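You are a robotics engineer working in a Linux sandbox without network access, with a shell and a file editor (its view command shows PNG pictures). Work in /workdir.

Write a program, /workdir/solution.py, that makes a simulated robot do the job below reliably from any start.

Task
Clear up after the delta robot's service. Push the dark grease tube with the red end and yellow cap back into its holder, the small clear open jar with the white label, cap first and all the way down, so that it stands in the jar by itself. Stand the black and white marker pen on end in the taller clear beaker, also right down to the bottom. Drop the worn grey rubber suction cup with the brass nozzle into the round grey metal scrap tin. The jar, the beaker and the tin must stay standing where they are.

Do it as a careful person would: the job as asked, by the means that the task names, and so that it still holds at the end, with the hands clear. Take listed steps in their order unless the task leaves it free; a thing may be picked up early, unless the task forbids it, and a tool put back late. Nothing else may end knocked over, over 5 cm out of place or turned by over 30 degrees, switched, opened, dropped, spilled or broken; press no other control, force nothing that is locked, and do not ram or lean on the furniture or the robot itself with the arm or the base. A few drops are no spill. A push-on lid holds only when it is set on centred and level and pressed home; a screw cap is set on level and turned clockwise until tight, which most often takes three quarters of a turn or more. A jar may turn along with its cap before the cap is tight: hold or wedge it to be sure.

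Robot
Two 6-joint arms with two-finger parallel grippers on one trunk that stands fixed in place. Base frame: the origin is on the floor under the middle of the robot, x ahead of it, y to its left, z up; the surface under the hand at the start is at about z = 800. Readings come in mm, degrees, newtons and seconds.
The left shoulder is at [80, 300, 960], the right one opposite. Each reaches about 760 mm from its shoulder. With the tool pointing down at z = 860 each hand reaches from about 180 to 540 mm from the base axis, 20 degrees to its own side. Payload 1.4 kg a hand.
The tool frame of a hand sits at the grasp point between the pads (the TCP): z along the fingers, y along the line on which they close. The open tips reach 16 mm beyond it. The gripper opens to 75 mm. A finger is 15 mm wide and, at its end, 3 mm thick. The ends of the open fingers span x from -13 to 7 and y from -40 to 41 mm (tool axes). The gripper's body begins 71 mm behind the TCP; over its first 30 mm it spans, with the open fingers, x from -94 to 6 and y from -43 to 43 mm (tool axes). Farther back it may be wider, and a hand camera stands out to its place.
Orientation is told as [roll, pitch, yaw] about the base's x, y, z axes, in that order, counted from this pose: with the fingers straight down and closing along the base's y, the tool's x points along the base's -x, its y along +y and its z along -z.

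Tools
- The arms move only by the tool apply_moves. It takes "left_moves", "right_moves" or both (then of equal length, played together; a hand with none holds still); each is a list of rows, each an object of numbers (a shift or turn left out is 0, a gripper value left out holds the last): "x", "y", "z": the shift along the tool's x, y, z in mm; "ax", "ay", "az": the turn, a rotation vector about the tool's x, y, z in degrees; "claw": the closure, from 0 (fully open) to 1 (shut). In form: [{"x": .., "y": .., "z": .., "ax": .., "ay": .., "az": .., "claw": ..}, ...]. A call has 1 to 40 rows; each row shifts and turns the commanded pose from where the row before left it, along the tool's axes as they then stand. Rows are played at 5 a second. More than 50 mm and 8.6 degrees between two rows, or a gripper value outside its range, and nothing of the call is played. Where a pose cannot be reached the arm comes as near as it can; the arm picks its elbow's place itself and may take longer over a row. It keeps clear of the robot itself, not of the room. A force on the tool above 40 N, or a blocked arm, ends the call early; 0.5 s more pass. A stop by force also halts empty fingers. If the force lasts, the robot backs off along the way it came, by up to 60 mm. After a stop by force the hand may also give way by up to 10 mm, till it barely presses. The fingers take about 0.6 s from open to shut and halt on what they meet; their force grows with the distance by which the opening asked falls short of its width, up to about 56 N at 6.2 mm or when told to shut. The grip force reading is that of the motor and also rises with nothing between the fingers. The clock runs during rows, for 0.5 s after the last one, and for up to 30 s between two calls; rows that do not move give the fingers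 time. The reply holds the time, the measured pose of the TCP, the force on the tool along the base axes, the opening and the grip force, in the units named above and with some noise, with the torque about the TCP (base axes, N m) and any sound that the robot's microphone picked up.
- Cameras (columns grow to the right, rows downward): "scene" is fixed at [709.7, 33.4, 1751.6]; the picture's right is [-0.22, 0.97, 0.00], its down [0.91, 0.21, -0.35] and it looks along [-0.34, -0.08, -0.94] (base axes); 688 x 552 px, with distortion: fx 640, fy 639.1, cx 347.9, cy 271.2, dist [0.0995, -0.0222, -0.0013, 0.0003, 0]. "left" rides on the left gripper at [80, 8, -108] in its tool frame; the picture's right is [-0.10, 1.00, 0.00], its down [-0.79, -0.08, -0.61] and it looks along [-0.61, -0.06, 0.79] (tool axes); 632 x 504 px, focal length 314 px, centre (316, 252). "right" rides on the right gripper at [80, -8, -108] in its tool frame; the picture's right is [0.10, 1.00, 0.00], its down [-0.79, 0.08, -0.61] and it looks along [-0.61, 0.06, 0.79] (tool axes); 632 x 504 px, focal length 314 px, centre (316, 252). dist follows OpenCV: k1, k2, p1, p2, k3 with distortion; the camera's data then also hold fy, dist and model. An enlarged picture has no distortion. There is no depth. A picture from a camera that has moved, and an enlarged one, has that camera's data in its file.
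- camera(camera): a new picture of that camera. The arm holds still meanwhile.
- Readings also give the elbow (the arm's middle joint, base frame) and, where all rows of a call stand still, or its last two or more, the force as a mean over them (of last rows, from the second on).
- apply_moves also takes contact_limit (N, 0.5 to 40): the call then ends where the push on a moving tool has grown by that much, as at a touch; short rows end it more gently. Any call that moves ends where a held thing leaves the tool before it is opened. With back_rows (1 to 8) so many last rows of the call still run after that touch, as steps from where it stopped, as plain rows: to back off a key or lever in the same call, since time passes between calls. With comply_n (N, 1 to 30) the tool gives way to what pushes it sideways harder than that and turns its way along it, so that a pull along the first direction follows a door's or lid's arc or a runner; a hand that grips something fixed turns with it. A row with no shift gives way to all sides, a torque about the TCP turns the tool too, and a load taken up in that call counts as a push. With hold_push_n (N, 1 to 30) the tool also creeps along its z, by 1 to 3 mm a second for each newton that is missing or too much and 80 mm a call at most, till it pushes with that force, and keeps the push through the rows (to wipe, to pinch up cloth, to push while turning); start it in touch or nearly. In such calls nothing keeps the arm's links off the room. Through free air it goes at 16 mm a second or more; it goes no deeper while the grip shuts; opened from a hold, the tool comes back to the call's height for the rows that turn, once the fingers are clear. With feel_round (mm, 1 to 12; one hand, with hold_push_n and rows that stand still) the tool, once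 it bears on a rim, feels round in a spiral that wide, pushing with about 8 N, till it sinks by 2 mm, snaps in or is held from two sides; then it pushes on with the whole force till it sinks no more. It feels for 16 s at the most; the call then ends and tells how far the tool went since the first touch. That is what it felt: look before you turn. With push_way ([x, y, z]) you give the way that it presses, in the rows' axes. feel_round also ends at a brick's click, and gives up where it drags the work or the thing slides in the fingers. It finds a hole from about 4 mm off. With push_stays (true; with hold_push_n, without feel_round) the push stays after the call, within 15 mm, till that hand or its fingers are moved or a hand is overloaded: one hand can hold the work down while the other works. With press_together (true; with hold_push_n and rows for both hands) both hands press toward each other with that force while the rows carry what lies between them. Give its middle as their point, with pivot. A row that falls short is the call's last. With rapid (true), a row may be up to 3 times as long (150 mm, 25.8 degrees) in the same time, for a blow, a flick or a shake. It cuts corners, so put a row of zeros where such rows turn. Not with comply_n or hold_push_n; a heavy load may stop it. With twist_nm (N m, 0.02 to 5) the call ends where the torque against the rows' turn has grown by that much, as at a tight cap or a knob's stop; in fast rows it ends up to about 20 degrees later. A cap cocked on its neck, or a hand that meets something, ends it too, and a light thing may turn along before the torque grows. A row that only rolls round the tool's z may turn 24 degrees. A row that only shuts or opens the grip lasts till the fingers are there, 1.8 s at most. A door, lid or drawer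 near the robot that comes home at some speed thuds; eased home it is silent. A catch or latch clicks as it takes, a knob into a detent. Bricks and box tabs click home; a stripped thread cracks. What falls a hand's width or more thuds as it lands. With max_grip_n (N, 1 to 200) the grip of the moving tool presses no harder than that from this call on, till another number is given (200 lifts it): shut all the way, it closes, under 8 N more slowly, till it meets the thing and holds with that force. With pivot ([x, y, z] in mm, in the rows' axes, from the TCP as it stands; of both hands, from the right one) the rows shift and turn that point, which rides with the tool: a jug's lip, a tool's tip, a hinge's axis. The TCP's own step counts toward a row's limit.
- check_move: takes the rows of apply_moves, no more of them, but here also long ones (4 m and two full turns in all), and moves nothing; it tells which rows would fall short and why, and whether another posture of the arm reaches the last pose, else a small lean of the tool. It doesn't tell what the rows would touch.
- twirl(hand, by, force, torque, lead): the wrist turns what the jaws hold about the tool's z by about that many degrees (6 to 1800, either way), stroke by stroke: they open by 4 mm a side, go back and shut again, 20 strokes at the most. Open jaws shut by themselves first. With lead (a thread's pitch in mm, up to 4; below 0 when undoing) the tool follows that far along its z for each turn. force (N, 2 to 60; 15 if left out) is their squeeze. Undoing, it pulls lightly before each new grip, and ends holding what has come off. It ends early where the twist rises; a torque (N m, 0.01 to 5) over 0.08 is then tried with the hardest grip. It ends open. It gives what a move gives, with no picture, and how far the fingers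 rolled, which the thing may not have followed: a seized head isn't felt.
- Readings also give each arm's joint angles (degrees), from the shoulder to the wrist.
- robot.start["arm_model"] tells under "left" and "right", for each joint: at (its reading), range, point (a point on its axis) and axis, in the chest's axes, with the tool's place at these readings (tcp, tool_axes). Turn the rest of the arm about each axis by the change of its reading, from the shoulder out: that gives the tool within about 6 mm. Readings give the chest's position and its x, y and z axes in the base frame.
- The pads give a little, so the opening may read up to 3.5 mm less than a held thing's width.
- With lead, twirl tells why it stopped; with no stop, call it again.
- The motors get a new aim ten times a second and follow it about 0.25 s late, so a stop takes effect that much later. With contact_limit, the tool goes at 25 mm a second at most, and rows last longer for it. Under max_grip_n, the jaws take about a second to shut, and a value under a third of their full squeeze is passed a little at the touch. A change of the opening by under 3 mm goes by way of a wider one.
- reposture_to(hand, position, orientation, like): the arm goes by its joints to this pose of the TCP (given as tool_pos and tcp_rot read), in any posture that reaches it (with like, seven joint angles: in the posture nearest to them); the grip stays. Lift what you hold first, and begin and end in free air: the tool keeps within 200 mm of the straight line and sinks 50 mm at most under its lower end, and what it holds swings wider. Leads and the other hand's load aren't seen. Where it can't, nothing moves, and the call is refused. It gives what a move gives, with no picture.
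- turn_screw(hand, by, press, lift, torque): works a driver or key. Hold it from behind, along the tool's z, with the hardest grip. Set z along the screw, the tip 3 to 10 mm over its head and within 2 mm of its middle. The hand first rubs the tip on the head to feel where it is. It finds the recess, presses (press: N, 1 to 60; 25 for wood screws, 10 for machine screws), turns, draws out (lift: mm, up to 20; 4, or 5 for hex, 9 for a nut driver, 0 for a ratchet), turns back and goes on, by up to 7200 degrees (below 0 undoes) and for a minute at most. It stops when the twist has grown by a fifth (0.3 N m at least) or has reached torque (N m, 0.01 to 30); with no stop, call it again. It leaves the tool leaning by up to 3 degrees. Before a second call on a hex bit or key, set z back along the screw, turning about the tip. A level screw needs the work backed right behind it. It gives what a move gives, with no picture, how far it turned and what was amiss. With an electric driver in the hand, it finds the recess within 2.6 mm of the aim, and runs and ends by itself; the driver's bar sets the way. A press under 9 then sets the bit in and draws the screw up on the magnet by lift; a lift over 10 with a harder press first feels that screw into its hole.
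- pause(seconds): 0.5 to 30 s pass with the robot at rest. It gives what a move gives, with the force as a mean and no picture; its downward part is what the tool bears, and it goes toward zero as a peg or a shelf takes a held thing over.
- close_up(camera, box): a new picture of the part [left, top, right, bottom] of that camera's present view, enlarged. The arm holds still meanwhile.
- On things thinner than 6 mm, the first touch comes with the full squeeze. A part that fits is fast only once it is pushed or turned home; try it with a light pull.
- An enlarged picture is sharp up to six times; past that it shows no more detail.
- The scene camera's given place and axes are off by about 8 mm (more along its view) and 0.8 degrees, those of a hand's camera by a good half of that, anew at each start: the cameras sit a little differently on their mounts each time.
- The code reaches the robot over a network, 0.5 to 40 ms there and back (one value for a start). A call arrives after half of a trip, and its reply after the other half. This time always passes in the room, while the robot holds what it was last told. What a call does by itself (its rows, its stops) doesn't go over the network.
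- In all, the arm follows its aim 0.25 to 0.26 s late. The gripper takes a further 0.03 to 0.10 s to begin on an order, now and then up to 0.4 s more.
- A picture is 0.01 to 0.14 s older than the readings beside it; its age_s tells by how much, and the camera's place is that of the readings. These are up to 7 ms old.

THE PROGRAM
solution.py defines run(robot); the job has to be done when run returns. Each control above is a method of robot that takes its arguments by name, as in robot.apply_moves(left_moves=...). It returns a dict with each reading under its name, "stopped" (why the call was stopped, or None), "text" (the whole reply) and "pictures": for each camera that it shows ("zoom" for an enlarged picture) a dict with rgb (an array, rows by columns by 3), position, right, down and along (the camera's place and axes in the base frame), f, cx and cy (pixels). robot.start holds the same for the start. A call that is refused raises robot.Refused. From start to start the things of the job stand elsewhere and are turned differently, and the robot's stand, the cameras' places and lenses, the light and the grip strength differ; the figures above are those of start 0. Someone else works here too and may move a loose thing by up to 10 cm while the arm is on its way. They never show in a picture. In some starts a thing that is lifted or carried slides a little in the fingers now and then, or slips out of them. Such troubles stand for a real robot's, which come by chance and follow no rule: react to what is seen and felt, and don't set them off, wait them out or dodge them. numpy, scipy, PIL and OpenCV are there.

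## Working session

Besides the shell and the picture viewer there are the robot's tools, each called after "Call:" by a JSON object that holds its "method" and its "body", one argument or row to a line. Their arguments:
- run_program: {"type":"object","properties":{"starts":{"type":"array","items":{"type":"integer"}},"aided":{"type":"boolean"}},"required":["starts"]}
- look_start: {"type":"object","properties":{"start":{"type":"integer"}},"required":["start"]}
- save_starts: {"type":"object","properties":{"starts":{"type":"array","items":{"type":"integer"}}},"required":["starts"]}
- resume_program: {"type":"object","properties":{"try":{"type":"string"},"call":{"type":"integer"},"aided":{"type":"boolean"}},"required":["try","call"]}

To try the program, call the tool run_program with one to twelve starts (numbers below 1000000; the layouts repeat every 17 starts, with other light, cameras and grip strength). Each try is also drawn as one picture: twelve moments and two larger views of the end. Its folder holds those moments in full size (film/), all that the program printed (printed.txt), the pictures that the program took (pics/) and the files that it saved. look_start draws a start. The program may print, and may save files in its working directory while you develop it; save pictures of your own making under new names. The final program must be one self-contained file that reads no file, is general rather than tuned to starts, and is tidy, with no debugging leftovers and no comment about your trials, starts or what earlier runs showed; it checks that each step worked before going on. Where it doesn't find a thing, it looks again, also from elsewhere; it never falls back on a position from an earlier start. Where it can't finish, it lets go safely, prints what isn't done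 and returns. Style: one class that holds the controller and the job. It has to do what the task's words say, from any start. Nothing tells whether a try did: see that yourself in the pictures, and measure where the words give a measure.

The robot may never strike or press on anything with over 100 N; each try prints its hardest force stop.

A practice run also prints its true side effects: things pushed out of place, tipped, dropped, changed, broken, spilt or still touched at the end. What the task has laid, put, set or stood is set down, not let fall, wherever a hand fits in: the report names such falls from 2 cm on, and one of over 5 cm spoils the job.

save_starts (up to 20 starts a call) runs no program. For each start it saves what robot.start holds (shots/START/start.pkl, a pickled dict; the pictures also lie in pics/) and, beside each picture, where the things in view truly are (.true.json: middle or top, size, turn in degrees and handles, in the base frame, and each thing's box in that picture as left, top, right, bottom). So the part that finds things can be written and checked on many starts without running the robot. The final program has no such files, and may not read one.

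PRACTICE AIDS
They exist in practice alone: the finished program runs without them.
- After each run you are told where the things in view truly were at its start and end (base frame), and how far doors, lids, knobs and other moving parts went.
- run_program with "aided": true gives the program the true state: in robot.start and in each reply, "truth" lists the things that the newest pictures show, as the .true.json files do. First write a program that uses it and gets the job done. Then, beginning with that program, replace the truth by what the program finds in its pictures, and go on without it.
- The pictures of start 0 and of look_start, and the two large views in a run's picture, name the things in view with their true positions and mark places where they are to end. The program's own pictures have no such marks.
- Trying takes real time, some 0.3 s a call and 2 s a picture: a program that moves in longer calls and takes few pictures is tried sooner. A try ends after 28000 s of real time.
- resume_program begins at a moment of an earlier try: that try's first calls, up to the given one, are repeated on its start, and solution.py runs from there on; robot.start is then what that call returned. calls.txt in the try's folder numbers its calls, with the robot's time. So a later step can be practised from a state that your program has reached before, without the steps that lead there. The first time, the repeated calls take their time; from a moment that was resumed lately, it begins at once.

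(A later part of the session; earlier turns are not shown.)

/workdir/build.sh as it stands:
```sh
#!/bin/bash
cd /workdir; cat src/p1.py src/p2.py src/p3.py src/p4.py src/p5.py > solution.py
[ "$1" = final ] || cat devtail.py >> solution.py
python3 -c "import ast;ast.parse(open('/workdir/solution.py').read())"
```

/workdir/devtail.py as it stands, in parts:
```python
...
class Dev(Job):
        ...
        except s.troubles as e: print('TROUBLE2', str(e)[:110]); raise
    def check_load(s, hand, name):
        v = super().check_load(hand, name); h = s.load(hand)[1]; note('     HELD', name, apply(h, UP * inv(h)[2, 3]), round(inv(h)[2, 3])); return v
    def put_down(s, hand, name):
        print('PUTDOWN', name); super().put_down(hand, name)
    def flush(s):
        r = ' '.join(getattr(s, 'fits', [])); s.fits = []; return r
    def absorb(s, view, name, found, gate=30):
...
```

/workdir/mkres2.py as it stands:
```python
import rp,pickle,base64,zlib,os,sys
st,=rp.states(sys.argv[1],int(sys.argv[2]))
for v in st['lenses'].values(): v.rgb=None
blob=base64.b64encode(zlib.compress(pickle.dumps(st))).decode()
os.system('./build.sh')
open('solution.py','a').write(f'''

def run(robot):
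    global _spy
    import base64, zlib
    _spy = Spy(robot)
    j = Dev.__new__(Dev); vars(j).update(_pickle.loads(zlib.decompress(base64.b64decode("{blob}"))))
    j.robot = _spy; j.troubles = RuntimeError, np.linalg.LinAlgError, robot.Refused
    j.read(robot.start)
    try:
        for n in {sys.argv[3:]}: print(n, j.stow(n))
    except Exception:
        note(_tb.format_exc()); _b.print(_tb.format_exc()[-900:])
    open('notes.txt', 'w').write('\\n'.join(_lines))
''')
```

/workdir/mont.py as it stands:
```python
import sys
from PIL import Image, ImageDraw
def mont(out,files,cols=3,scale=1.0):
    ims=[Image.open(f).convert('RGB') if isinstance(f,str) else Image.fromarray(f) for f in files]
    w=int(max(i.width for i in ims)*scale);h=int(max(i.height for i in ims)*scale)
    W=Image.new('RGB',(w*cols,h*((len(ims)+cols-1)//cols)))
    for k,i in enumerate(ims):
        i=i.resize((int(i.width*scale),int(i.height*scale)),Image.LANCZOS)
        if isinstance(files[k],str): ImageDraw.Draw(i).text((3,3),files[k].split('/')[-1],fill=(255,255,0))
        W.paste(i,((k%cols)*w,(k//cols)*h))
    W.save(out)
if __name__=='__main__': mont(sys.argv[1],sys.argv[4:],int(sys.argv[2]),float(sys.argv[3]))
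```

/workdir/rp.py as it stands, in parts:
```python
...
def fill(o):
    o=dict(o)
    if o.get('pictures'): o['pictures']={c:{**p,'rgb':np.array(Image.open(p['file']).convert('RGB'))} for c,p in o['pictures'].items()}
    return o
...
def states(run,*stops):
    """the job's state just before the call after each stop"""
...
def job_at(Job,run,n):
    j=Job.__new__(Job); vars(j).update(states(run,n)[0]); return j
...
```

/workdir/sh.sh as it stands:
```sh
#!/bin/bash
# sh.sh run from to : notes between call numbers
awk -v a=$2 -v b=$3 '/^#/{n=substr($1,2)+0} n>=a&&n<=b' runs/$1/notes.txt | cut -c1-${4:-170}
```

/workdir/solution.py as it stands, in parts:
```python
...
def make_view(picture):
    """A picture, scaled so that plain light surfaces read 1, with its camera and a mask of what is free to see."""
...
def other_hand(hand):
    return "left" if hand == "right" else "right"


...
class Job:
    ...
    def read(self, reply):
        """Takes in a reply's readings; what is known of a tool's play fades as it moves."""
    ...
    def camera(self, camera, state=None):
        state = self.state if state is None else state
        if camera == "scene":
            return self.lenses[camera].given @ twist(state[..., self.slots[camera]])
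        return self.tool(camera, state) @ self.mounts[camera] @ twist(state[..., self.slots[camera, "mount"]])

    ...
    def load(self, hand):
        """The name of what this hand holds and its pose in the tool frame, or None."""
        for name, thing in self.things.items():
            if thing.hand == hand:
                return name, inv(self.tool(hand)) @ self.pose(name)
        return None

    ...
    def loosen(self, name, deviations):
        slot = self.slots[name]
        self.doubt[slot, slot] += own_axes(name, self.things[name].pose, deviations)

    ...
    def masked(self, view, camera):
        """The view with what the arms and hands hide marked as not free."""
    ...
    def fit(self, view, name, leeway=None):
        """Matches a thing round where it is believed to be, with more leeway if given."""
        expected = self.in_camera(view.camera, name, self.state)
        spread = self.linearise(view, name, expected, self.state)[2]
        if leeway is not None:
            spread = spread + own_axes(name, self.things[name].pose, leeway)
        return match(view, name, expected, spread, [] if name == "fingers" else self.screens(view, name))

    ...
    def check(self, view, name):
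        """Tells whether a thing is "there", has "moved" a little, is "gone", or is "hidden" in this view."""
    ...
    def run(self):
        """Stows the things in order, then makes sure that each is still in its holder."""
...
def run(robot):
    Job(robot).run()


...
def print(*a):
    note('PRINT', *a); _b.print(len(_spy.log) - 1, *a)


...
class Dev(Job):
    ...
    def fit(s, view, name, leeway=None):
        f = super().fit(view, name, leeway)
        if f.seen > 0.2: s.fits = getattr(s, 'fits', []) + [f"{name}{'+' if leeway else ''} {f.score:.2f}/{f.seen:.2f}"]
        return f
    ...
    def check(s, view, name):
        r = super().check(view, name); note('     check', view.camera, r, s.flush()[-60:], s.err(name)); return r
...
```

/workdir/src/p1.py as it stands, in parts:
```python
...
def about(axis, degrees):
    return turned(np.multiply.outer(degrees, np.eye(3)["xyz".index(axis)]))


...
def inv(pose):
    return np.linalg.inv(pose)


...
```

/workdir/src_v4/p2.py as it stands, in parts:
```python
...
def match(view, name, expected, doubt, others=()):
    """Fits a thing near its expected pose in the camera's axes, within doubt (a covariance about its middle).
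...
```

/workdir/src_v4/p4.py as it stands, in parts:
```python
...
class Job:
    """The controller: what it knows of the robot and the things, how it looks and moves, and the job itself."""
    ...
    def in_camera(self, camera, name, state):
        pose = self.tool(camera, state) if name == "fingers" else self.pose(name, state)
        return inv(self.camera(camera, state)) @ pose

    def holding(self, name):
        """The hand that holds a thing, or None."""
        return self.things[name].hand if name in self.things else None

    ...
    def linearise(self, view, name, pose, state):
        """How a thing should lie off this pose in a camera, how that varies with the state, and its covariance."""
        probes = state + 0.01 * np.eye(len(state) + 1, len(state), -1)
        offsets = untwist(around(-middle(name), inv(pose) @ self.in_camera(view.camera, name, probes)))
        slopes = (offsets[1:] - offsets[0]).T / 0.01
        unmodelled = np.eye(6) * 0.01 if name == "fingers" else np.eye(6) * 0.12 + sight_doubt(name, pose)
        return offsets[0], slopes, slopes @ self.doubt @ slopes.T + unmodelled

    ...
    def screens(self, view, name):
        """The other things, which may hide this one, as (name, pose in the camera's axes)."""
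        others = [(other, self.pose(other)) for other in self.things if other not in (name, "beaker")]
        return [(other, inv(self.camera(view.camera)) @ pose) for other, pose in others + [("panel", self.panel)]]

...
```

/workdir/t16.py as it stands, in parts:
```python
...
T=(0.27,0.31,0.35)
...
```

View /workdir/runs/031_start3108/film.png

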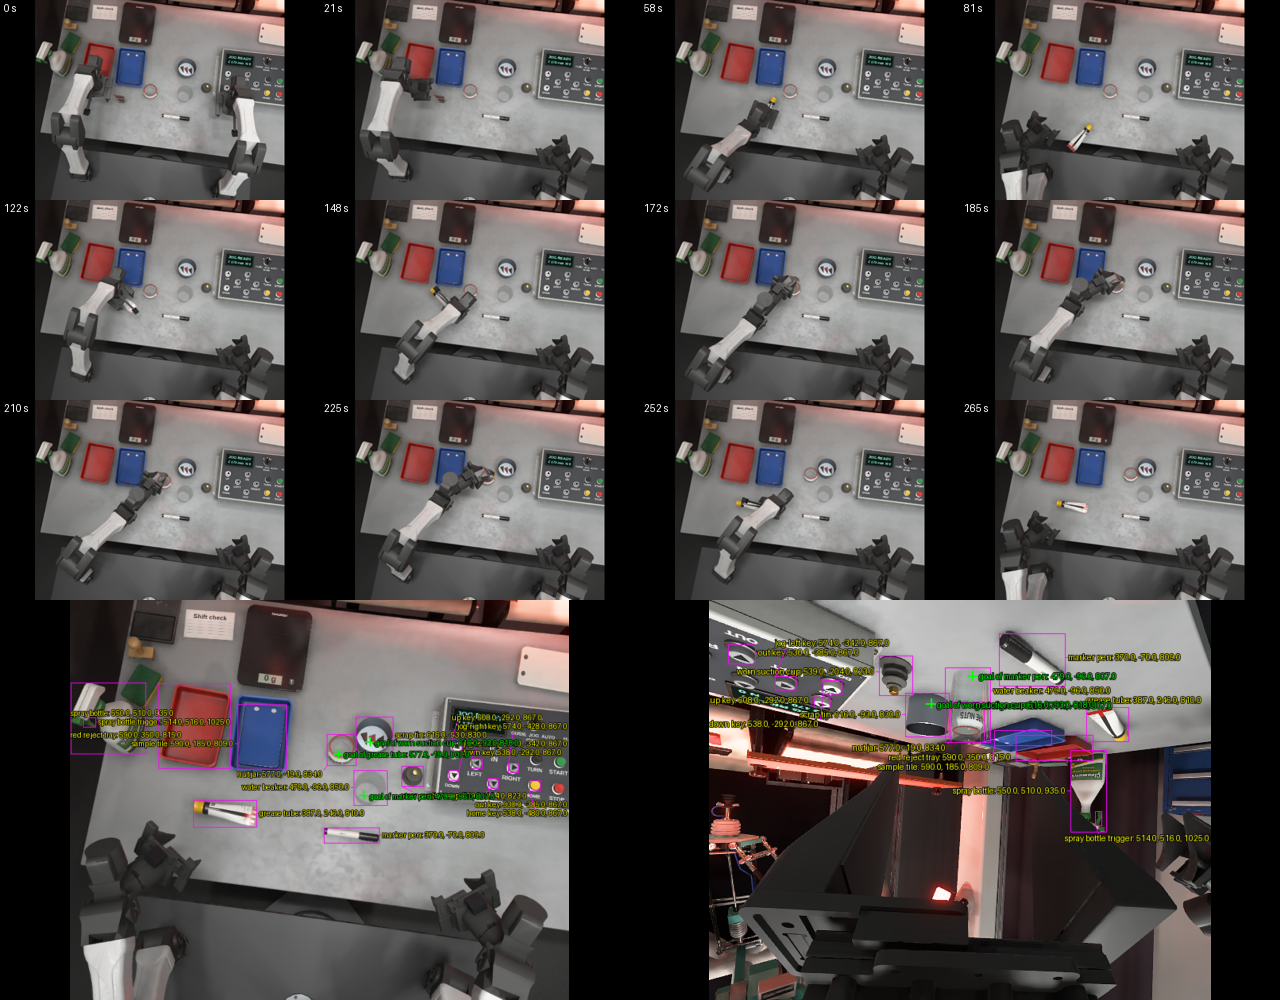

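```bash
cd /workdir && ./build.sh && cat > t52.py <<'E'
import sys,re,copy,time,glob,numpy as np,rp
from multiprocessing import Pool
ns={}; exec(open('solution.py').read().split('# ---- development harness')[0],ns); globals().update({k:v for k,v in ns.items() if not k.startswith('__')})
def steps(run):
    t=open(f'runs/{run}/notes.txt').read()
    return [(int(m.group(1)),m.group(2)) for m in re.finditer(r"#(\d+) camera [^\n]*\n(?:     (?:check|gated)[^\n]*\n)*     HELD (tube|pen)[^\n]*\n(?:     (?:learn|check|gated)[^\n]*\n)+#\d+ camera",t)]
def views(j,L,n):
    out=[]
    for i in range(3):
        (c,p),=rp.fill(L[n+i][2])['pictures'].items(); out.append(j.masked(make_view(p),c))
    return out
def one(run):
    S=steps(run); rp.states(run,*[n-1 for n,_ in S]); L=rp.load(run); out=run[9:]
    for n,name in S:
        j=rp.job_at(Job,run,n-1); j.read(L[n-1][2]); j.loosen(name,(1,.2,1,.5,2,.5)); r=''
        for v in views(j,L,n):
            f=j.fit(v,name); s=j.check(v,name); r+=s[0]+(f'{f.score*10:.0f}{min(f.seen*10,9):.0f}' if s!='there' else '')
        out+=f' {name[0].upper()}:{r}'
    return out
if __name__=='__main__':
    runs=sorted(p.split('/')[1] for p in glob.glob('runs/030_*') if '3108' not in p)
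    with Pool(2) as p:
        for o in p.imap(one,runs): print(o,flush=True)
E
time OMP_NUM_THREADS=1 timeout 570 python3 t52.py
```

```text
3100 T:ttt T:ttt T:ttt P:ttm56 P:ttm57 P:ttt
3101 T:tth00 T:tth00 T:tth00 P:th57h00 P:tth00 P:th58h00
3102 T:ttt T:ttt T:ttt P:th56g54 P:ttt P:ttg54
3103 T:ttg14 T:ttt T:ttt P:ttt P:ttt P:ttt
3104 T:tth00 T:tth00 T:tth00 P:ttt P:ttt P:tth72
3105 T:tth00 T:tth00 T:tth10 P:th56h71 P:tth81 P:th56h81
3106 T:m49tm54 T:ttm64 T:ttm54 P:ttg54 P:tth32 P:tth32
3107 T:tth00 T:tth00 T:tth00 P:ttt P:ttt P:ttt
3109 T:ttt T:ttt T:ttt P:ttt P:ttt P:ttt
3110 T:tth00 T:tth00 T:tth00 P:ttt P:ttt P:ttt
3111 T:tth71 T:tth41 T:tth31 P:tg35h20 P:th46h11 P:th47h50
real	2m44.759s
user	5m3.477s
sys	0m3.311s
```

```bash
cd /workdir && python3 - <<'E'
s=open('devtail.py').read()
s=s.replace("""    def check_load(s, hand, name):
        v = super()""","""    def check_load(s, hand, name):
        if globals().get('DUMP'):
            st = {k: v for k, v in vars(s).items() if k not in ('robot', 'troubles')}
            pics = [_spy.r.camera(camera=c) for c in (hand, other_hand(hand), 'scene')]
            _pickle.dump((st, name, pics), open(f'held_{len(_spy.log):03d}.pkl', 'wb'))
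        v = super()""")
open('devtail.py','w').write(s)
E
python3 mkres2.py 030_start3108 61 tube && echo "DUMP = True; ATTEMPTS = 2" >> solution.py
```

```text
(no output)
```

Call:
{"method": "resume_program", "body": {
  "try": "030_start3108",
  "call": 61,
  "aided": true
}}

```text
start 3108: the program ran to its end; ended at 190 s after 68 calls; force stops 0; side effects: none; picture: runs/032_start3108/film.png
truly, at the start (base frame, mm): grease tube middle [420.0, 200.0, 875.0], turned -90.0 degrees; nut jar middle [480.0, 70.0, 834.0], turned -90.0 degrees; worn suction cup middle [539.0, -204.0, 823.0], turned 130.0 degrees; scrap tin middle [616.0, -93.0, 830.0], turned 4.0 degrees; marker pen middle [370.0, -70.0, 809.0], turned -90.0 degrees; water beaker middle [479.0, -96.0, 850.0], turned 101.0 degrees; down key middle [538.0, -292.0, 867.0], slid to -0.0 (shut 0.0, open 4.0); up key middle [608.0, -292.0, 867.0], slid to -0.0 (shut 0.0, open 4.0); red reject tray middle [590.0, 350.0, 815.0], turned -93.0 degrees; jog-right key middle [574.0, -428.0, 867.0], slid to -0.0 (shut 0.0, open 4.0); home key middle [538.0, -480.0, 867.0], slid to -0.0 (shut 0.0, open 4.0); in key middle [616.0, -385.0, 867.0], slid to -0.0 (shut 0.0, open 4.0); sample tile middle [590.0, 185.0, 809.0], turned -89.0 degrees; blue tile tray middle [590.0, 185.0, 815.0], turned -88.0 degrees; spray bottle middle [550.0, 510.0, 935.0], turned -10.0 degrees; turn key middle [602.0, -480.0, 867.0], slid to -0.0 (shut 0.0, open 4.0)
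truly, at the end (base frame, mm): grease tube middle [389.0, 200.0, 810.0], turned -5.0 degrees; nut jar middle [480.0, 70.0, 834.0], turned -90.0 degrees; worn suction cup middle [539.0, -204.0, 823.0], turned 130.0 degrees; scrap tin middle [616.0, -93.0, 830.0], turned 4.0 degrees; marker pen middle [370.0, -70.0, 809.0], turned -90.0 degrees; water beaker middle [479.0, -96.0, 850.0], turned 101.0 degrees; down key middle [538.0, -292.0, 867.0], slid to -0.0 (shut 0.0, open 4.0); out key middle [530.0, -385.0, 867.0], slid to -0.0 (shut 0.0, open 4.0); spray bottle trigger middle [514.0, 516.0, 1025.0], turned to -0.0 degrees (shut 0.0, open 20.0); jog-left key middle [574.0, -342.0, 867.0], slid to -0.0 (shut 0.0, open 4.0); home key middle [538.0, -480.0, 867.0], slid to -0.0 (shut 0.0, open 4.0); jog-right key middle [574.0, -428.0, 867.0], slid to -0.0 (shut 0.0, open 4.0); up key middle [608.0, -292.0, 867.0], slid to -0.0 (shut 0.0, open 4.0); spray bottle middle [550.0, 510.0, 935.0], turned -10.0 degrees; red reject tray middle [590.0, 350.0, 815.0], turned -93.0 degrees; sample tile middle [590.0, 185.0, 809.0], turned -89.0 degrees
truly, parts that move: down key slides from 0 (shut) to 4 (open) mm: -0 at the start, -0 to -0 on the way, -0 at the end; up key slides from 0 (shut) to 4 (open) mm: -0 at the start, -0 to -0 on the way, -0 at the end; jog-right key slides from 0 (shut) to 4 (open) mm: -0 at the start, -0 to -0 on the way, -0 at the end; home key slides from 0 (shut) to 4 (open) mm: -0 at the start, -0 to -0 on the way, -0 at the end; in key slides from 0 (shut) to 4 (open) mm: -0 at the start, -0 to -0 on the way, -0 at the end; turn key slides from 0 (shut) to 4 (open) mm: -0 at the start, -0 to -0 on the way, -0 at the end; out key slides from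 0 (shut) to 4 (open) mm: -0 at the start, -0 to -0 on the way, -0 at the end; spray bottle trigger turns from 0 (shut) to 20 (open) degrees: -0 at the start, -0 to -0 on the way, -0 at the end
19 PUTDOWN tube
27 TROUBLE the tube cannot be brought into the jar as it was held
49 TROUBLE the tube has swung in the fingers
51 PUTDOWN tube
59 tube the tube has swung in the fingers
```

```bash
cd /workdir && ./sh.sh 032_start3108 28 52 175 | grep "GRASP\|tube" | cut -c1-150; ls runs/032_start3108/*.pkl; cat > t53.py <<'E'
import pickle,glob,sys
from mont import mont
ims=[]
for f in sorted(glob.glob('runs/032_start3108/held_*.pkl'))[1:3]:
    st,name,pics=pickle.load(open(f,'rb'))
    ims+=[list(p['pictures'].values())[0]['rgb'] for p in pics]
mont('tmp/m.png',ims,3,0.7)
E
python3 t53.py
```

```text
     check scene there tube 0.69/1.00 tube+ 0.69/1.00 err [-15.7   0.5   2. ] tilt 98/96
GRASP tube {'cost': 21.1, 'hand': 'left', 'heading': -95.0, 'pitch': -15.0, 'roll': 0.0, 'hold': 105.0, 'gap': 75.0} [[  0. -30.   0.   0.]] err [-15.
     check left there tube 0.72/0.63 tube+ 0.38/0.64 err [-15.7   0.4   1.9] tilt 96/96
     check left there tube 0.73/0.62 tube+ 0.74/0.63 err [-15.7   0.5   1.6] tilt 96/96
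     check left there tube 0.71/0.61 tube+ 0.73/0.61 err [-15.7   0.5   1.4] tilt 96/96
     check left there tube 0.71/0.61 tube+ 0.70/0.61 err [-15.7   0.6   1.2] tilt 96/96
     check left there tube 0.78/0.44 tube+ 0.77/0.44 err [-15.7  -0.4   3.9] tilt 96/94
     HELD tube [-1.5 -0.2  9.5] 106
     check left moved tube 0.62/0.37 tube+ 0.76/0.57 err [-20.4   1.7   1.9] tilt 8/12
     HELD tube [-4.2 -0.3 13. ] 105
     learn right tin 0.82/1.00 cup 0.77/1.00 pen 0.87/1.00 beaker 0.45/1.00 tube 0.73/0.80
     learn scene tin 0.86/1.00 cup 0.82/1.00 pen 0.77/1.00 beaker 0.91/1.00 tube 0.57/0.50
PRINT TROUBLE the tube has swung in the fingers
PRINT PUTDOWN tube
runs/032_start3108/held_019.pkl
runs/032_start3108/held_045.pkl
runs/032_start3108/held_047.pkl
```

View /workdir/tmp/m.png

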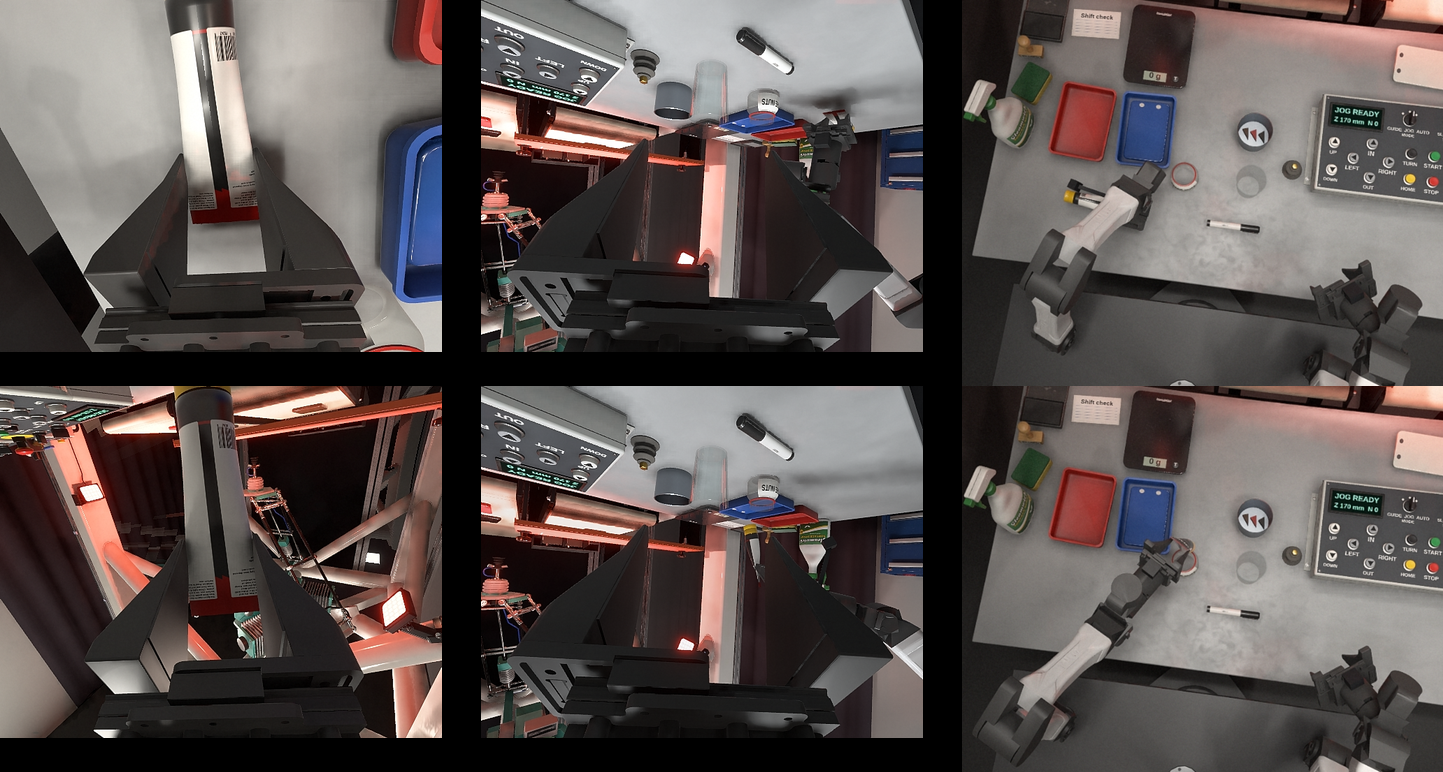

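```bash
cd /workdir && cat > t54.py <<'E'
import sys,re,copy,time,glob,pickle,numpy as np,rp
from multiprocessing import Pool
from t52 import *
def sup(j,V,name,sw):
    held=j.load(j.holding(name))[1]; ch=inv(held)@about('y',sw)@held; t=[]
    for v in V:
        e=j.in_camera(v.camera,name,j.state); sp=j.linearise(v,name,e,j.state)[2]
        f=match(v,name,e@ch,sp,j.screens(v,name)); t.append(f.seen*max(f.score-.3,0))
    return t
SW=(-16,-8,0,8,16)
def one(run):
    S=steps(run); L=rp.load(run); out=run[9:]
    for n,name in S[::3]+S[1::3]:
        j=rp.job_at(Job,run,n-1); j.read(L[n-1][2]); j.loosen(name,(1,.2,1,.5,2,.5)); V=views(j,L,n); j.check(V[0],name)
        s=np.array([sup(j,V,name,sw) for sw in SW]).sum(1)
        out+=f' {name[0].upper()}:'+','.join(f'{100*v:.0f}' for v in s)
    return out
if __name__=='__main__':
    for f in sorted(glob.glob('runs/032_start3108/held_*.pkl')):
        st,name,pics=pickle.load(open(f,'rb')); j=Job.__new__(Job); vars(j).update(st)
        V=[j.masked(make_view(p),c) for o in pics for c,p in o['pictures'].items()]
        j.loosen(name,(1,.2,1,.5,2,.5)); t=time.time()
        print(f[-7:],(100*np.array([sup(j,V,name,sw) for sw in SW])).round().T.tolist(),round(time.time()-t,1))
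    runs=sorted(p.split('/')[1] for p in glob.glob('runs/030_*') if '3108' not in p)
    with Pool(2) as p:
        for o in p.imap(one,runs): print(o,flush=True)
E
time OMP_NUM_THREADS=1 timeout 570 python3 t54.py
```

```text
019.pkl [[3.0, 5.0, 11.0, 1.0, 4.0], [0.0, 22.0, 28.0, 18.0, 0.0], [2.0, 1.0, 2.0, 1.0, 0.0]] 1.8
045.pkl [[12.0, 18.0, 21.0, 17.0, 8.0], [16.0, 15.0, 14.0, 12.0, 12.0], [8.0, 8.0, 9.0, 7.0, 6.0]] 1.5
047.pkl [[25.0, 21.0, 12.0, 12.0, 10.0], [27.0, 32.0, 0.0, 0.0, 0.0], [21.0, 12.0, 8.0, 7.0, 4.0]] 1.4
3100 T:2,19,69,11,3 P:10,26,69,70,20 T:4,17,79,7,0 P:10,12,67,30,19
3101 T:4,26,53,13,10 P:7,25,43,16,9 T:4,28,60,16,10 P:10,19,48,31,10
3102 T:3,41,66,26,7 P:0,15,41,17,9 T:0,30,73,14,10 P:0,14,53,12,5
3103 T:0,0,44,2,2 P:9,22,64,41,19 T:0,3,60,4,0 P:10,17,69,23,8
3104 T:0,1,47,7,0 P:16,31,64,52,7 T:0,3,53,4,0 P:15,13,61,20,4
3105 T:2,31,60,27,10 P:6,30,43,40,13 T:3,25,63,19,13 P:7,38,49,39,16
3106 T:3,26,73,19,3 P:10,18,50,26,2 T:2,0,71,8,0 P:9,13,46,18,2
3107 T:0,8,48,2,0 P:9,34,62,40,1 T:0,1,54,0,1 P:6,8,64,19,5
3109 T:5,75,82,57,12 P:4,28,77,27,4 T:2,45,84,32,17 P:5,21,77,11,0
3110 T:0,1,47,0,0 P:10,41,82,74,5 T:0,4,50,1,0 P:9,13,75,23,17
3111 T:0,9,61,6,0 P:4,36,27,16,6 T:0,0,61,0,0 P:5,42,31,16,5
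real	0m42.904s
user	1m11.638s
sys	0m1.223s
```

```bash
cd /workdir && ls && cat build.sh && wc -l src/*.py && cat src/p1.py
```

```text
base.py
build.sh
cmp.py
dev.py
devtail.py
drop.py
e1.py
e2.py
e3.py
e4.py
e_sw.py
ed.py
fault.py
final_v3.py
final_v4.py
kin.py
lib.py
mkres.py
mkres2.py
mont.py
pics
rp.py
runs
sh.sh
shots
solution.py
src
src_v1
src_v2
src_v3
src_v4
start0
t1.py
t10.py
t11.py
t12.py
t13.py
t14.py
t15.py
t16.py
t17.py
t18.py
t19.py
t2.py
t20.py
t21.py
t22.py
t23.py
t3.py
t30.py
t31.py
t32.py
t33.py
t34.py
t35.py
t36.py
t37.py
t38.py
t39.py
t4.py
t40.py
t41.py
t42.py
t43.py
t44.py
t45.py
t46.py
t5.py
t50.py
t51.py
t52.py
t53.py
t54.py
t6.py
t7.py
t8.py
t8b.py
t9.py
tc.py
tf.py
tg.py
tk.py
tmp
tp.py
vis.py
#!/bin/bash
cd /workdir; cat src/p1.py src/p2.py src/p3.py src/p4.py src/p5.py > solution.py
[ "$1" = final ] || cat devtail.py >> solution.py
python3 -c "import ast;ast.parse(open('/workdir/solution.py').read())"
  280 src/p1.py
  318 src/p2.py
   91 src/p3.py
  383 src/p4.py
  498 src/p5.py
 1570 total
"""Stands the grease tube in its jar and the marker pen in the beaker, and drops the suction cup into the scrap tin.

Things are found by matching the edges of their shapes in the pictures. One Kalman filter holds their poses
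together with the errors of the cameras and the arms. Grasps, set-down poses and paths are chosen by reach and
clearance. Each thing is checked in the fingers on its way and in its holder afterwards, and is tried anew if need be.
Lengths are in mm, angles in degrees, poses are 4 x 4 matrices.
"""
from contextlib import suppress
from functools import lru_cache
from itertools import islice
from types import SimpleNamespace as Record

import cv2
import numpy as np
from scipy.spatial.transform import Rotation

TABLE = 800.0
WORKSPACE = ((180, 830), (-400, 400))
HANDS = {"left": 1, "right": -1}
HOLDERS = {"tube": "jar", "pen": "beaker", "cup": "tin"}
FLOOR = 4.0  # The thickness of a holder's floor.
FULL_GAP = 75.0
HAND_CAMERA = (84, 0, -113)  # The middle of its housing, in the tool frame.
UP = np.array([0.0, 0.0, 1.0])
DOWNWARD = np.diag([-1.0, 1.0, -1.0])

# Solids round their own z: (z, half width, half thickness, paint from here on).
SHAPES = {
    "tube": [(0, 14.5, 14.5, "yellow"), (21.1, 14.5, 14.5, "print"), (22.1, 15.1, 15.1, "print"),
             (45, 15.4, 15.3, "print"), (65, 17.1, 13.9, "print"), (100, 21.3, 6.7, "print"), (118, 22, 2.6, "print"),
             (129.3, 22.6, 1.3, "red"), (150, 23.8, 0.7, "red")],
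    "pen": [(0, 7.1, 7.1, "black"), (3, 9, 9, "black"), (48.7, 8.8, 8.8, "white"), (48.8, 8.4, 8.4, "white"),
            (127.2, 8.2, 8.2, "black"), (135, 8, 8, "black")],
    "cup": [(0, 26, 26, "grey"), (1, 26, 26, "grey"), (9, 15, 15, "grey"), (15.3, 20, 20, "grey"), (22, 15, 15, "grey"),
            (27.2, 19.5, 19.5, "grey"), (34, 11, 11, "grey"), (36.5, 11, 11, "grey"), (36.6, 6.1, 6.1, "yellow"),
            (46, 5.8, 5.8, "yellow")],
    "jar": [(0, 33, 33, "glass"), (8, 36, 36, "glass"), (42, 36, 36, "glass"), (54, 27.5, 27.5, "glass"),
            (68, 27.5, 27.5, "glass")],
    "beaker": [(0, 30.7, 30.7, "glass"), (99.5, 38, 38, "glass")],
    "tin": [(0, 44.1, 44.1, "grey"), (60, 44.4, 44.4, "grey")],
}
# The jar's red ring and the edge of the tin's light floor, as (radius, height).
JAR_RING, TIN_FLOOR = (29.1, 52.5), (39.5, 1)
# How high the wall of each holder hides what is behind it.
OPAQUE_WALL = {"jar": 50, "beaker": 0, "tin": 60}
# The outline of a finger as its own camera sees it: x, y beyond the pad, z in the tool frame.
FINGER = np.array([[8.5, 21.9, -52.2], [7.9, 12.9, -29.0], [7.2, 7.0, -13.0], [6.9, 2.4, 14.5], [5.9, 0.0, 14.7],
                   [-4.0, -0.2, 14.0], [-16.7, -0.4, -1.4], [-31.7, 0.7, -17.8]])
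# What an edge is looked for in: darkness, redness, yellowness, a step of either sign, a red line.
DARK, RED, YELLOW, EITHER, LINE = range(5)
FAINT = (0.12, 0.05, 0.05, 0.1, 0.1)
MIX = np.array([[-1 / 3, -1 / 3, -1 / 3], [1, -1, 0], [0.3, 0.7, -1]], np.float32)
# The least score of a match that is believed.
GOOD = {"tube": 0.42, "pen": 0.55, "cup": 0.45, "jar": 0.4, "beaker": 0.54, "tin": 0.4}

# The control panel's top, with how far its case and its keys reach beyond that top's edges.
PANEL = Record(width=239, height=62, rim=7, corners=((9, 10, 2), (-17, -16, 14)))
# The map on which the trays are marked.
MAP_CORNER, MAP_SHAPE, MAP_CELL, TRAY_HEIGHT = np.array([320, -200]), (130, 200), 4, 32
# The arms keep out of the table's far corners, beyond this x and y, which the cameras do not watch.
FAR_CORNER = 430

LINK_MASSES = (0, 1.4, 1.0, 0.45, 0.4, 0.7)
# Mean and deviation of each arm's errors: its camera's mount, its foot, its joints' zeros, their give under
# the arm's weight (degrees for each N m), and the play of the tool, which changes as the arm moves.
ARM_ERRORS = {
    "mount": (np.zeros(6), [2.7, 2.7, 6, 0.35, 0.35, 0.35]),
    "foot": ([0, 0, 0, 0, -0.5, 0], [6, 6, 6, 0.7, 0.7, 0.6]),
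    "zeros": (np.zeros(6), [0.3, 0.8, 1.7, 1.7, 1.7, 1.7]),
    "give": ([0, 0.04, 0.06, 0.2, 0.65, 0], [0.01, 0.1, 0.12, 0.3, 0.45, 0.4]),
    "play": (np.zeros(6), [2, 2, 2, 0.25, 0.25, 0.25]),
}
# Deviations of the scene camera's pose, and of a held thing's pose after a grasp and after a slide.
SCENE_ERRORS, HELD_DOUBT, SLID_DOUBT = (9, 9, 18, 0.9, 0.9, 0.9), (2, 1, 2, 2, 3, 2), (7, 1.5, 7, 2, 6, 2)

# Where along its axis a thing may be held, and with what force.
HOLDS = {"tube": (105,), "pen": (18, 117), "cup": (30, 21)}
CRAMPED_HOLDS = {"tube": (12, 45, 75), "pen": (10, 25, 45, 68, 90, 110, 125), "cup": (21, 30)}
SQUEEZE = {"tube": 25, "pen": 30, "cup": 25}
# How a thing may lean and how far over its holder's floor it may be let go, and how much the fingers then open.
LEANS = {"tube": (0,), "pen": (-15, -7, 0, 7, 15), "cup": range(-110, 31, 10)}
DROPS = {"tube": (0,), "pen": (0,), "cup": (12, 22, 34, 46, 60)}
RELEASE = {"tube": 30, "pen": 24, "cup": 14}
# Where an approach begins: short of a grasp, and over a holder's rim. How far a thing is pushed home.
STANDOFF, HOVER, PRESS = 70, 40, 6
# The angles by which a thing may swing between the pads, the least first.
SWINGS = sorted(range(-90, 91, 15), key=abs)
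ATTEMPTS = 8


# Poses

def unit(v):
    return v / (np.linalg.norm(v, axis=-1, keepdims=True) + 1e-12)


def frame(turn=np.eye(3), place=(0, 0, 0)):
    pose = np.zeros(np.broadcast_shapes(np.shape(turn)[:-2], np.shape(place)[:-1]) + (4, 4))
    pose[..., :3, :3], pose[..., :3, 3], pose[..., 3, 3] = turn, place, 1
    return pose


def turned(vectors):
    """The poses that turn by these rotation vectors."""
    matrices = Rotation.from_rotvec(np.reshape(vectors, (-1, 3)), degrees=True).as_matrix()
    return frame(matrices.reshape(np.shape(vectors)[:-1] + (3, 3)))


def about(axis, degrees):
    return turned(np.multiply.outer(degrees, np.eye(3)["xyz".index(axis)]))


def shifted(vectors):
    return frame(place=vectors)


def twist(v):
    """The pose of a shift and a rotation vector."""
    return shifted(v[..., :3]) @ turned(v[..., 3:])


def untwist(pose):
    turn = Rotation.from_matrix(pose[..., :3, :3].reshape(-1, 3, 3)).as_rotvec(degrees=True)
    return np.concatenate([pose[..., :3, 3], turn.reshape(pose.shape[:-2] + (3,))], -1)


def inv(pose):
    return np.linalg.inv(pose)


def apply(pose, points):
    points = np.asarray(points, float)
    if points.ndim == 1:
        return pose[..., :3, :3] @ points + pose[..., :3, 3]
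    return points @ np.swapaxes(pose[..., :3, :3], -1, -2) + pose[..., None, :3, 3]


def around(point, motion):
    """The motion, made about a point instead of the origin."""
    return shifted(point) @ motion @ shifted(-point)


def pointing(heading, pitch):
    """The tool with its fingers closing level, leaning by pitch from straight down towards heading."""
    return about("z", heading) @ about("y", -np.asarray(pitch, float)) @ frame(DOWNWARD)


def between(start, end, shares):
    """Poses on the straight way from start to end."""
    return start @ twist(np.multiply.outer(shares, untwist(inv(start) @ end)))


def bearing(v):
    return np.degrees(np.arctan2(v[1], v[0]))


def apart(a, b):
    """The distance and the angle between poses."""
    step = untwist(inv(a) @ b)
    return np.linalg.norm(step[..., :3], axis=-1), np.linalg.norm(step[..., 3:], axis=-1)


def way_along(path):
    """The way covered up to each pose of a path; a degree counts as 5 mm."""
    shifts, angles = apart(path[:-1], path[1:])
    return np.r_[0, np.cumsum(np.maximum(shifts, 5 * angles) + 1e-6)]


def paced(path, way, pace):
    """Poses along a path that are about pace apart, and closer together at both ends."""
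    ramp = np.minimum(np.arange(1, way[-1] // pace + 3), 2.5)
    marks = np.cumsum(np.minimum(ramp, ramp[::-1]))
    places = np.interp(marks / marks[-1] * way[-1], way, np.arange(len(way)))
    before = np.minimum(places.astype(int), len(way) - 2)
    return path[before] @ twist((places - before)[:, None] * untwist(inv(path[before]) @ path[before + 1]))


# Shapes

@lru_cache
def profile(name):
    """The heights, half widths and half thicknesses of a shape."""
    return np.array([row[:3] for row in SHAPES[name]], float).T


def length(name):
    return SHAPES[name][-1][0]


def middle(name):
    """The point that a thing is turned about; for the fingers it lies between the pads."""
    return UP * (length(name) / 2 if name in SHAPES else -10)


def extent(name):
    """The radius of the ball round a thing's middle that holds it."""
    z, wide, _ = profile(name)
    return np.hypot(z - z[-1] / 2, wide).max()


def circle(z, wide, thick, count):
    """Points on an ellipse round z and their tangents."""
    a = np.arange(count) * 2 * np.pi / count
    return (np.c_[wide * np.cos(a), thick * np.sin(a), np.full(count, z)],
            unit(np.c_[-wide * np.sin(a), thick * np.cos(a), np.zeros(count)]))


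def march(name, eye, points, step):
    """Walks through a shape along the rays from eye: distance, height and radius as a share of the shape's."""
    z, wide, thick = profile(name)
    rays = unit(points - eye)
    far = ((middle(name) - eye) * rays).sum(1)[:, None] + np.arange(-extent(name), extent(name), step)
    x, y, h = (eye[i] + rays[:, i, None] * far for i in range(3))
    radius = np.hypot(x / np.interp(h, z, wide), y / np.interp(h, z, thick))
    return far, h, np.where((h >= 0) & (h <= z[-1]), radius, np.inf)


def paint_seen(name, eye, points):
    """The row of SHAPES that the rays from eye through the points meet first, or -1."""
    _, h, radius = march(name, eye, points, 0.8)
    first = h[np.arange(len(h)), (radius <= 1).argmax(1)]
    return np.where(radius.min(1) <= 1, np.searchsorted(profile(name)[0], first, "right") - 1, -1)


def hides(name, eye, points):
    """Which of the points a thing hides from eye, all in its own axes."""
    if name == "panel":
        return (distance_to_panel(np.linspace(eye, points, 60)) == 0).any(0)
    far, h, radius = march(name, eye, points, 2.0)
    solid = (radius <= 1) & (far < np.linalg.norm(points - eye, axis=1)[:, None] - 2)
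    if name in OPAQUE_WALL:
        solid &= (radius > 0.93) & (h < OPAQUE_WALL[name])
    return solid.any(1)


def distance_to(name, points):
    """How far points, given in a thing's axes, are from it; a holder counts as its wall."""
    z, wide, thick = profile(name)
    x, y, h = np.abs(points[..., 0]), points[..., 1], points[..., 2]
    nearest = np.inf
    for offset in (-12, 0, 12) if name in ("cup", "jar") else (0,):
        level = np.clip(h + offset, 0, z[-1])
        radius = np.interp(level, z, thick)
        beside = np.hypot(np.maximum(x - np.interp(level, z, wide - thick), 0), y) - radius
        nearest = np.minimum(nearest, np.hypot(beside if name in OPAQUE_WALL else np.maximum(beside, 0), h - level))
    return nearest


def filling(name):
    """Balls (x, y, z, radius) that roughly fill a thing."""
    z, wide, thick = profile(name)
    heights = np.linspace(10, z[-1] - 8, int(z[-1] / 14))
    radii = np.maximum(np.interp(heights, z, thick), 19 if name == "cup" else 6)
    sides = np.maximum(np.interp(heights, z, wide) - radii, 0)
    return np.unique(np.concatenate([np.c_[way * sides, 0 * sides, heights, radii] for way in (1, -1)]) + 0.0, axis=0)


def lowest(name, pose):
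    """The height of a thing's lowest point."""
    rings = np.concatenate([circle(*row, 16)[0] for row in profile(name).T])
    return apply(pose, rings)[..., 2].min(-1)


def resting(name):
    """The poses in which a thing may rest on the table, with its middle over the origin."""
    standing, lying = np.eye(4)[None], about("z", np.arange(0, 360, 6 if name == "pen" else 10))
    poses = {"tube": [about("z", np.arange(0, 180, 20)), lying @ about("x", 96)],
             "pen": [lying @ about("x", 90), np.stack([np.eye(4), about("x", 180)])],
             "cup": [standing, lying[::2] @ about("x", 103)]}.get(name, [standing])
    poses = [group @ shifted(-middle(name)) for group in poses]
    return [shifted(np.outer(TABLE - lowest(name, group), UP)) @ group for group in poses]


def settled(name, pose):
    """The pose put down on the table, and upright if it nearly is."""
    if abs(pose[2, 2]) > 0.95:
        pose = shifted(pose[:3, 3]) @ about("z", bearing(pose[:3, 0])) @ about("x", 0 if pose[2, 2] > 0 else 180)
    return shifted(UP * (TABLE - lowest(name, pose))) @ pose
```

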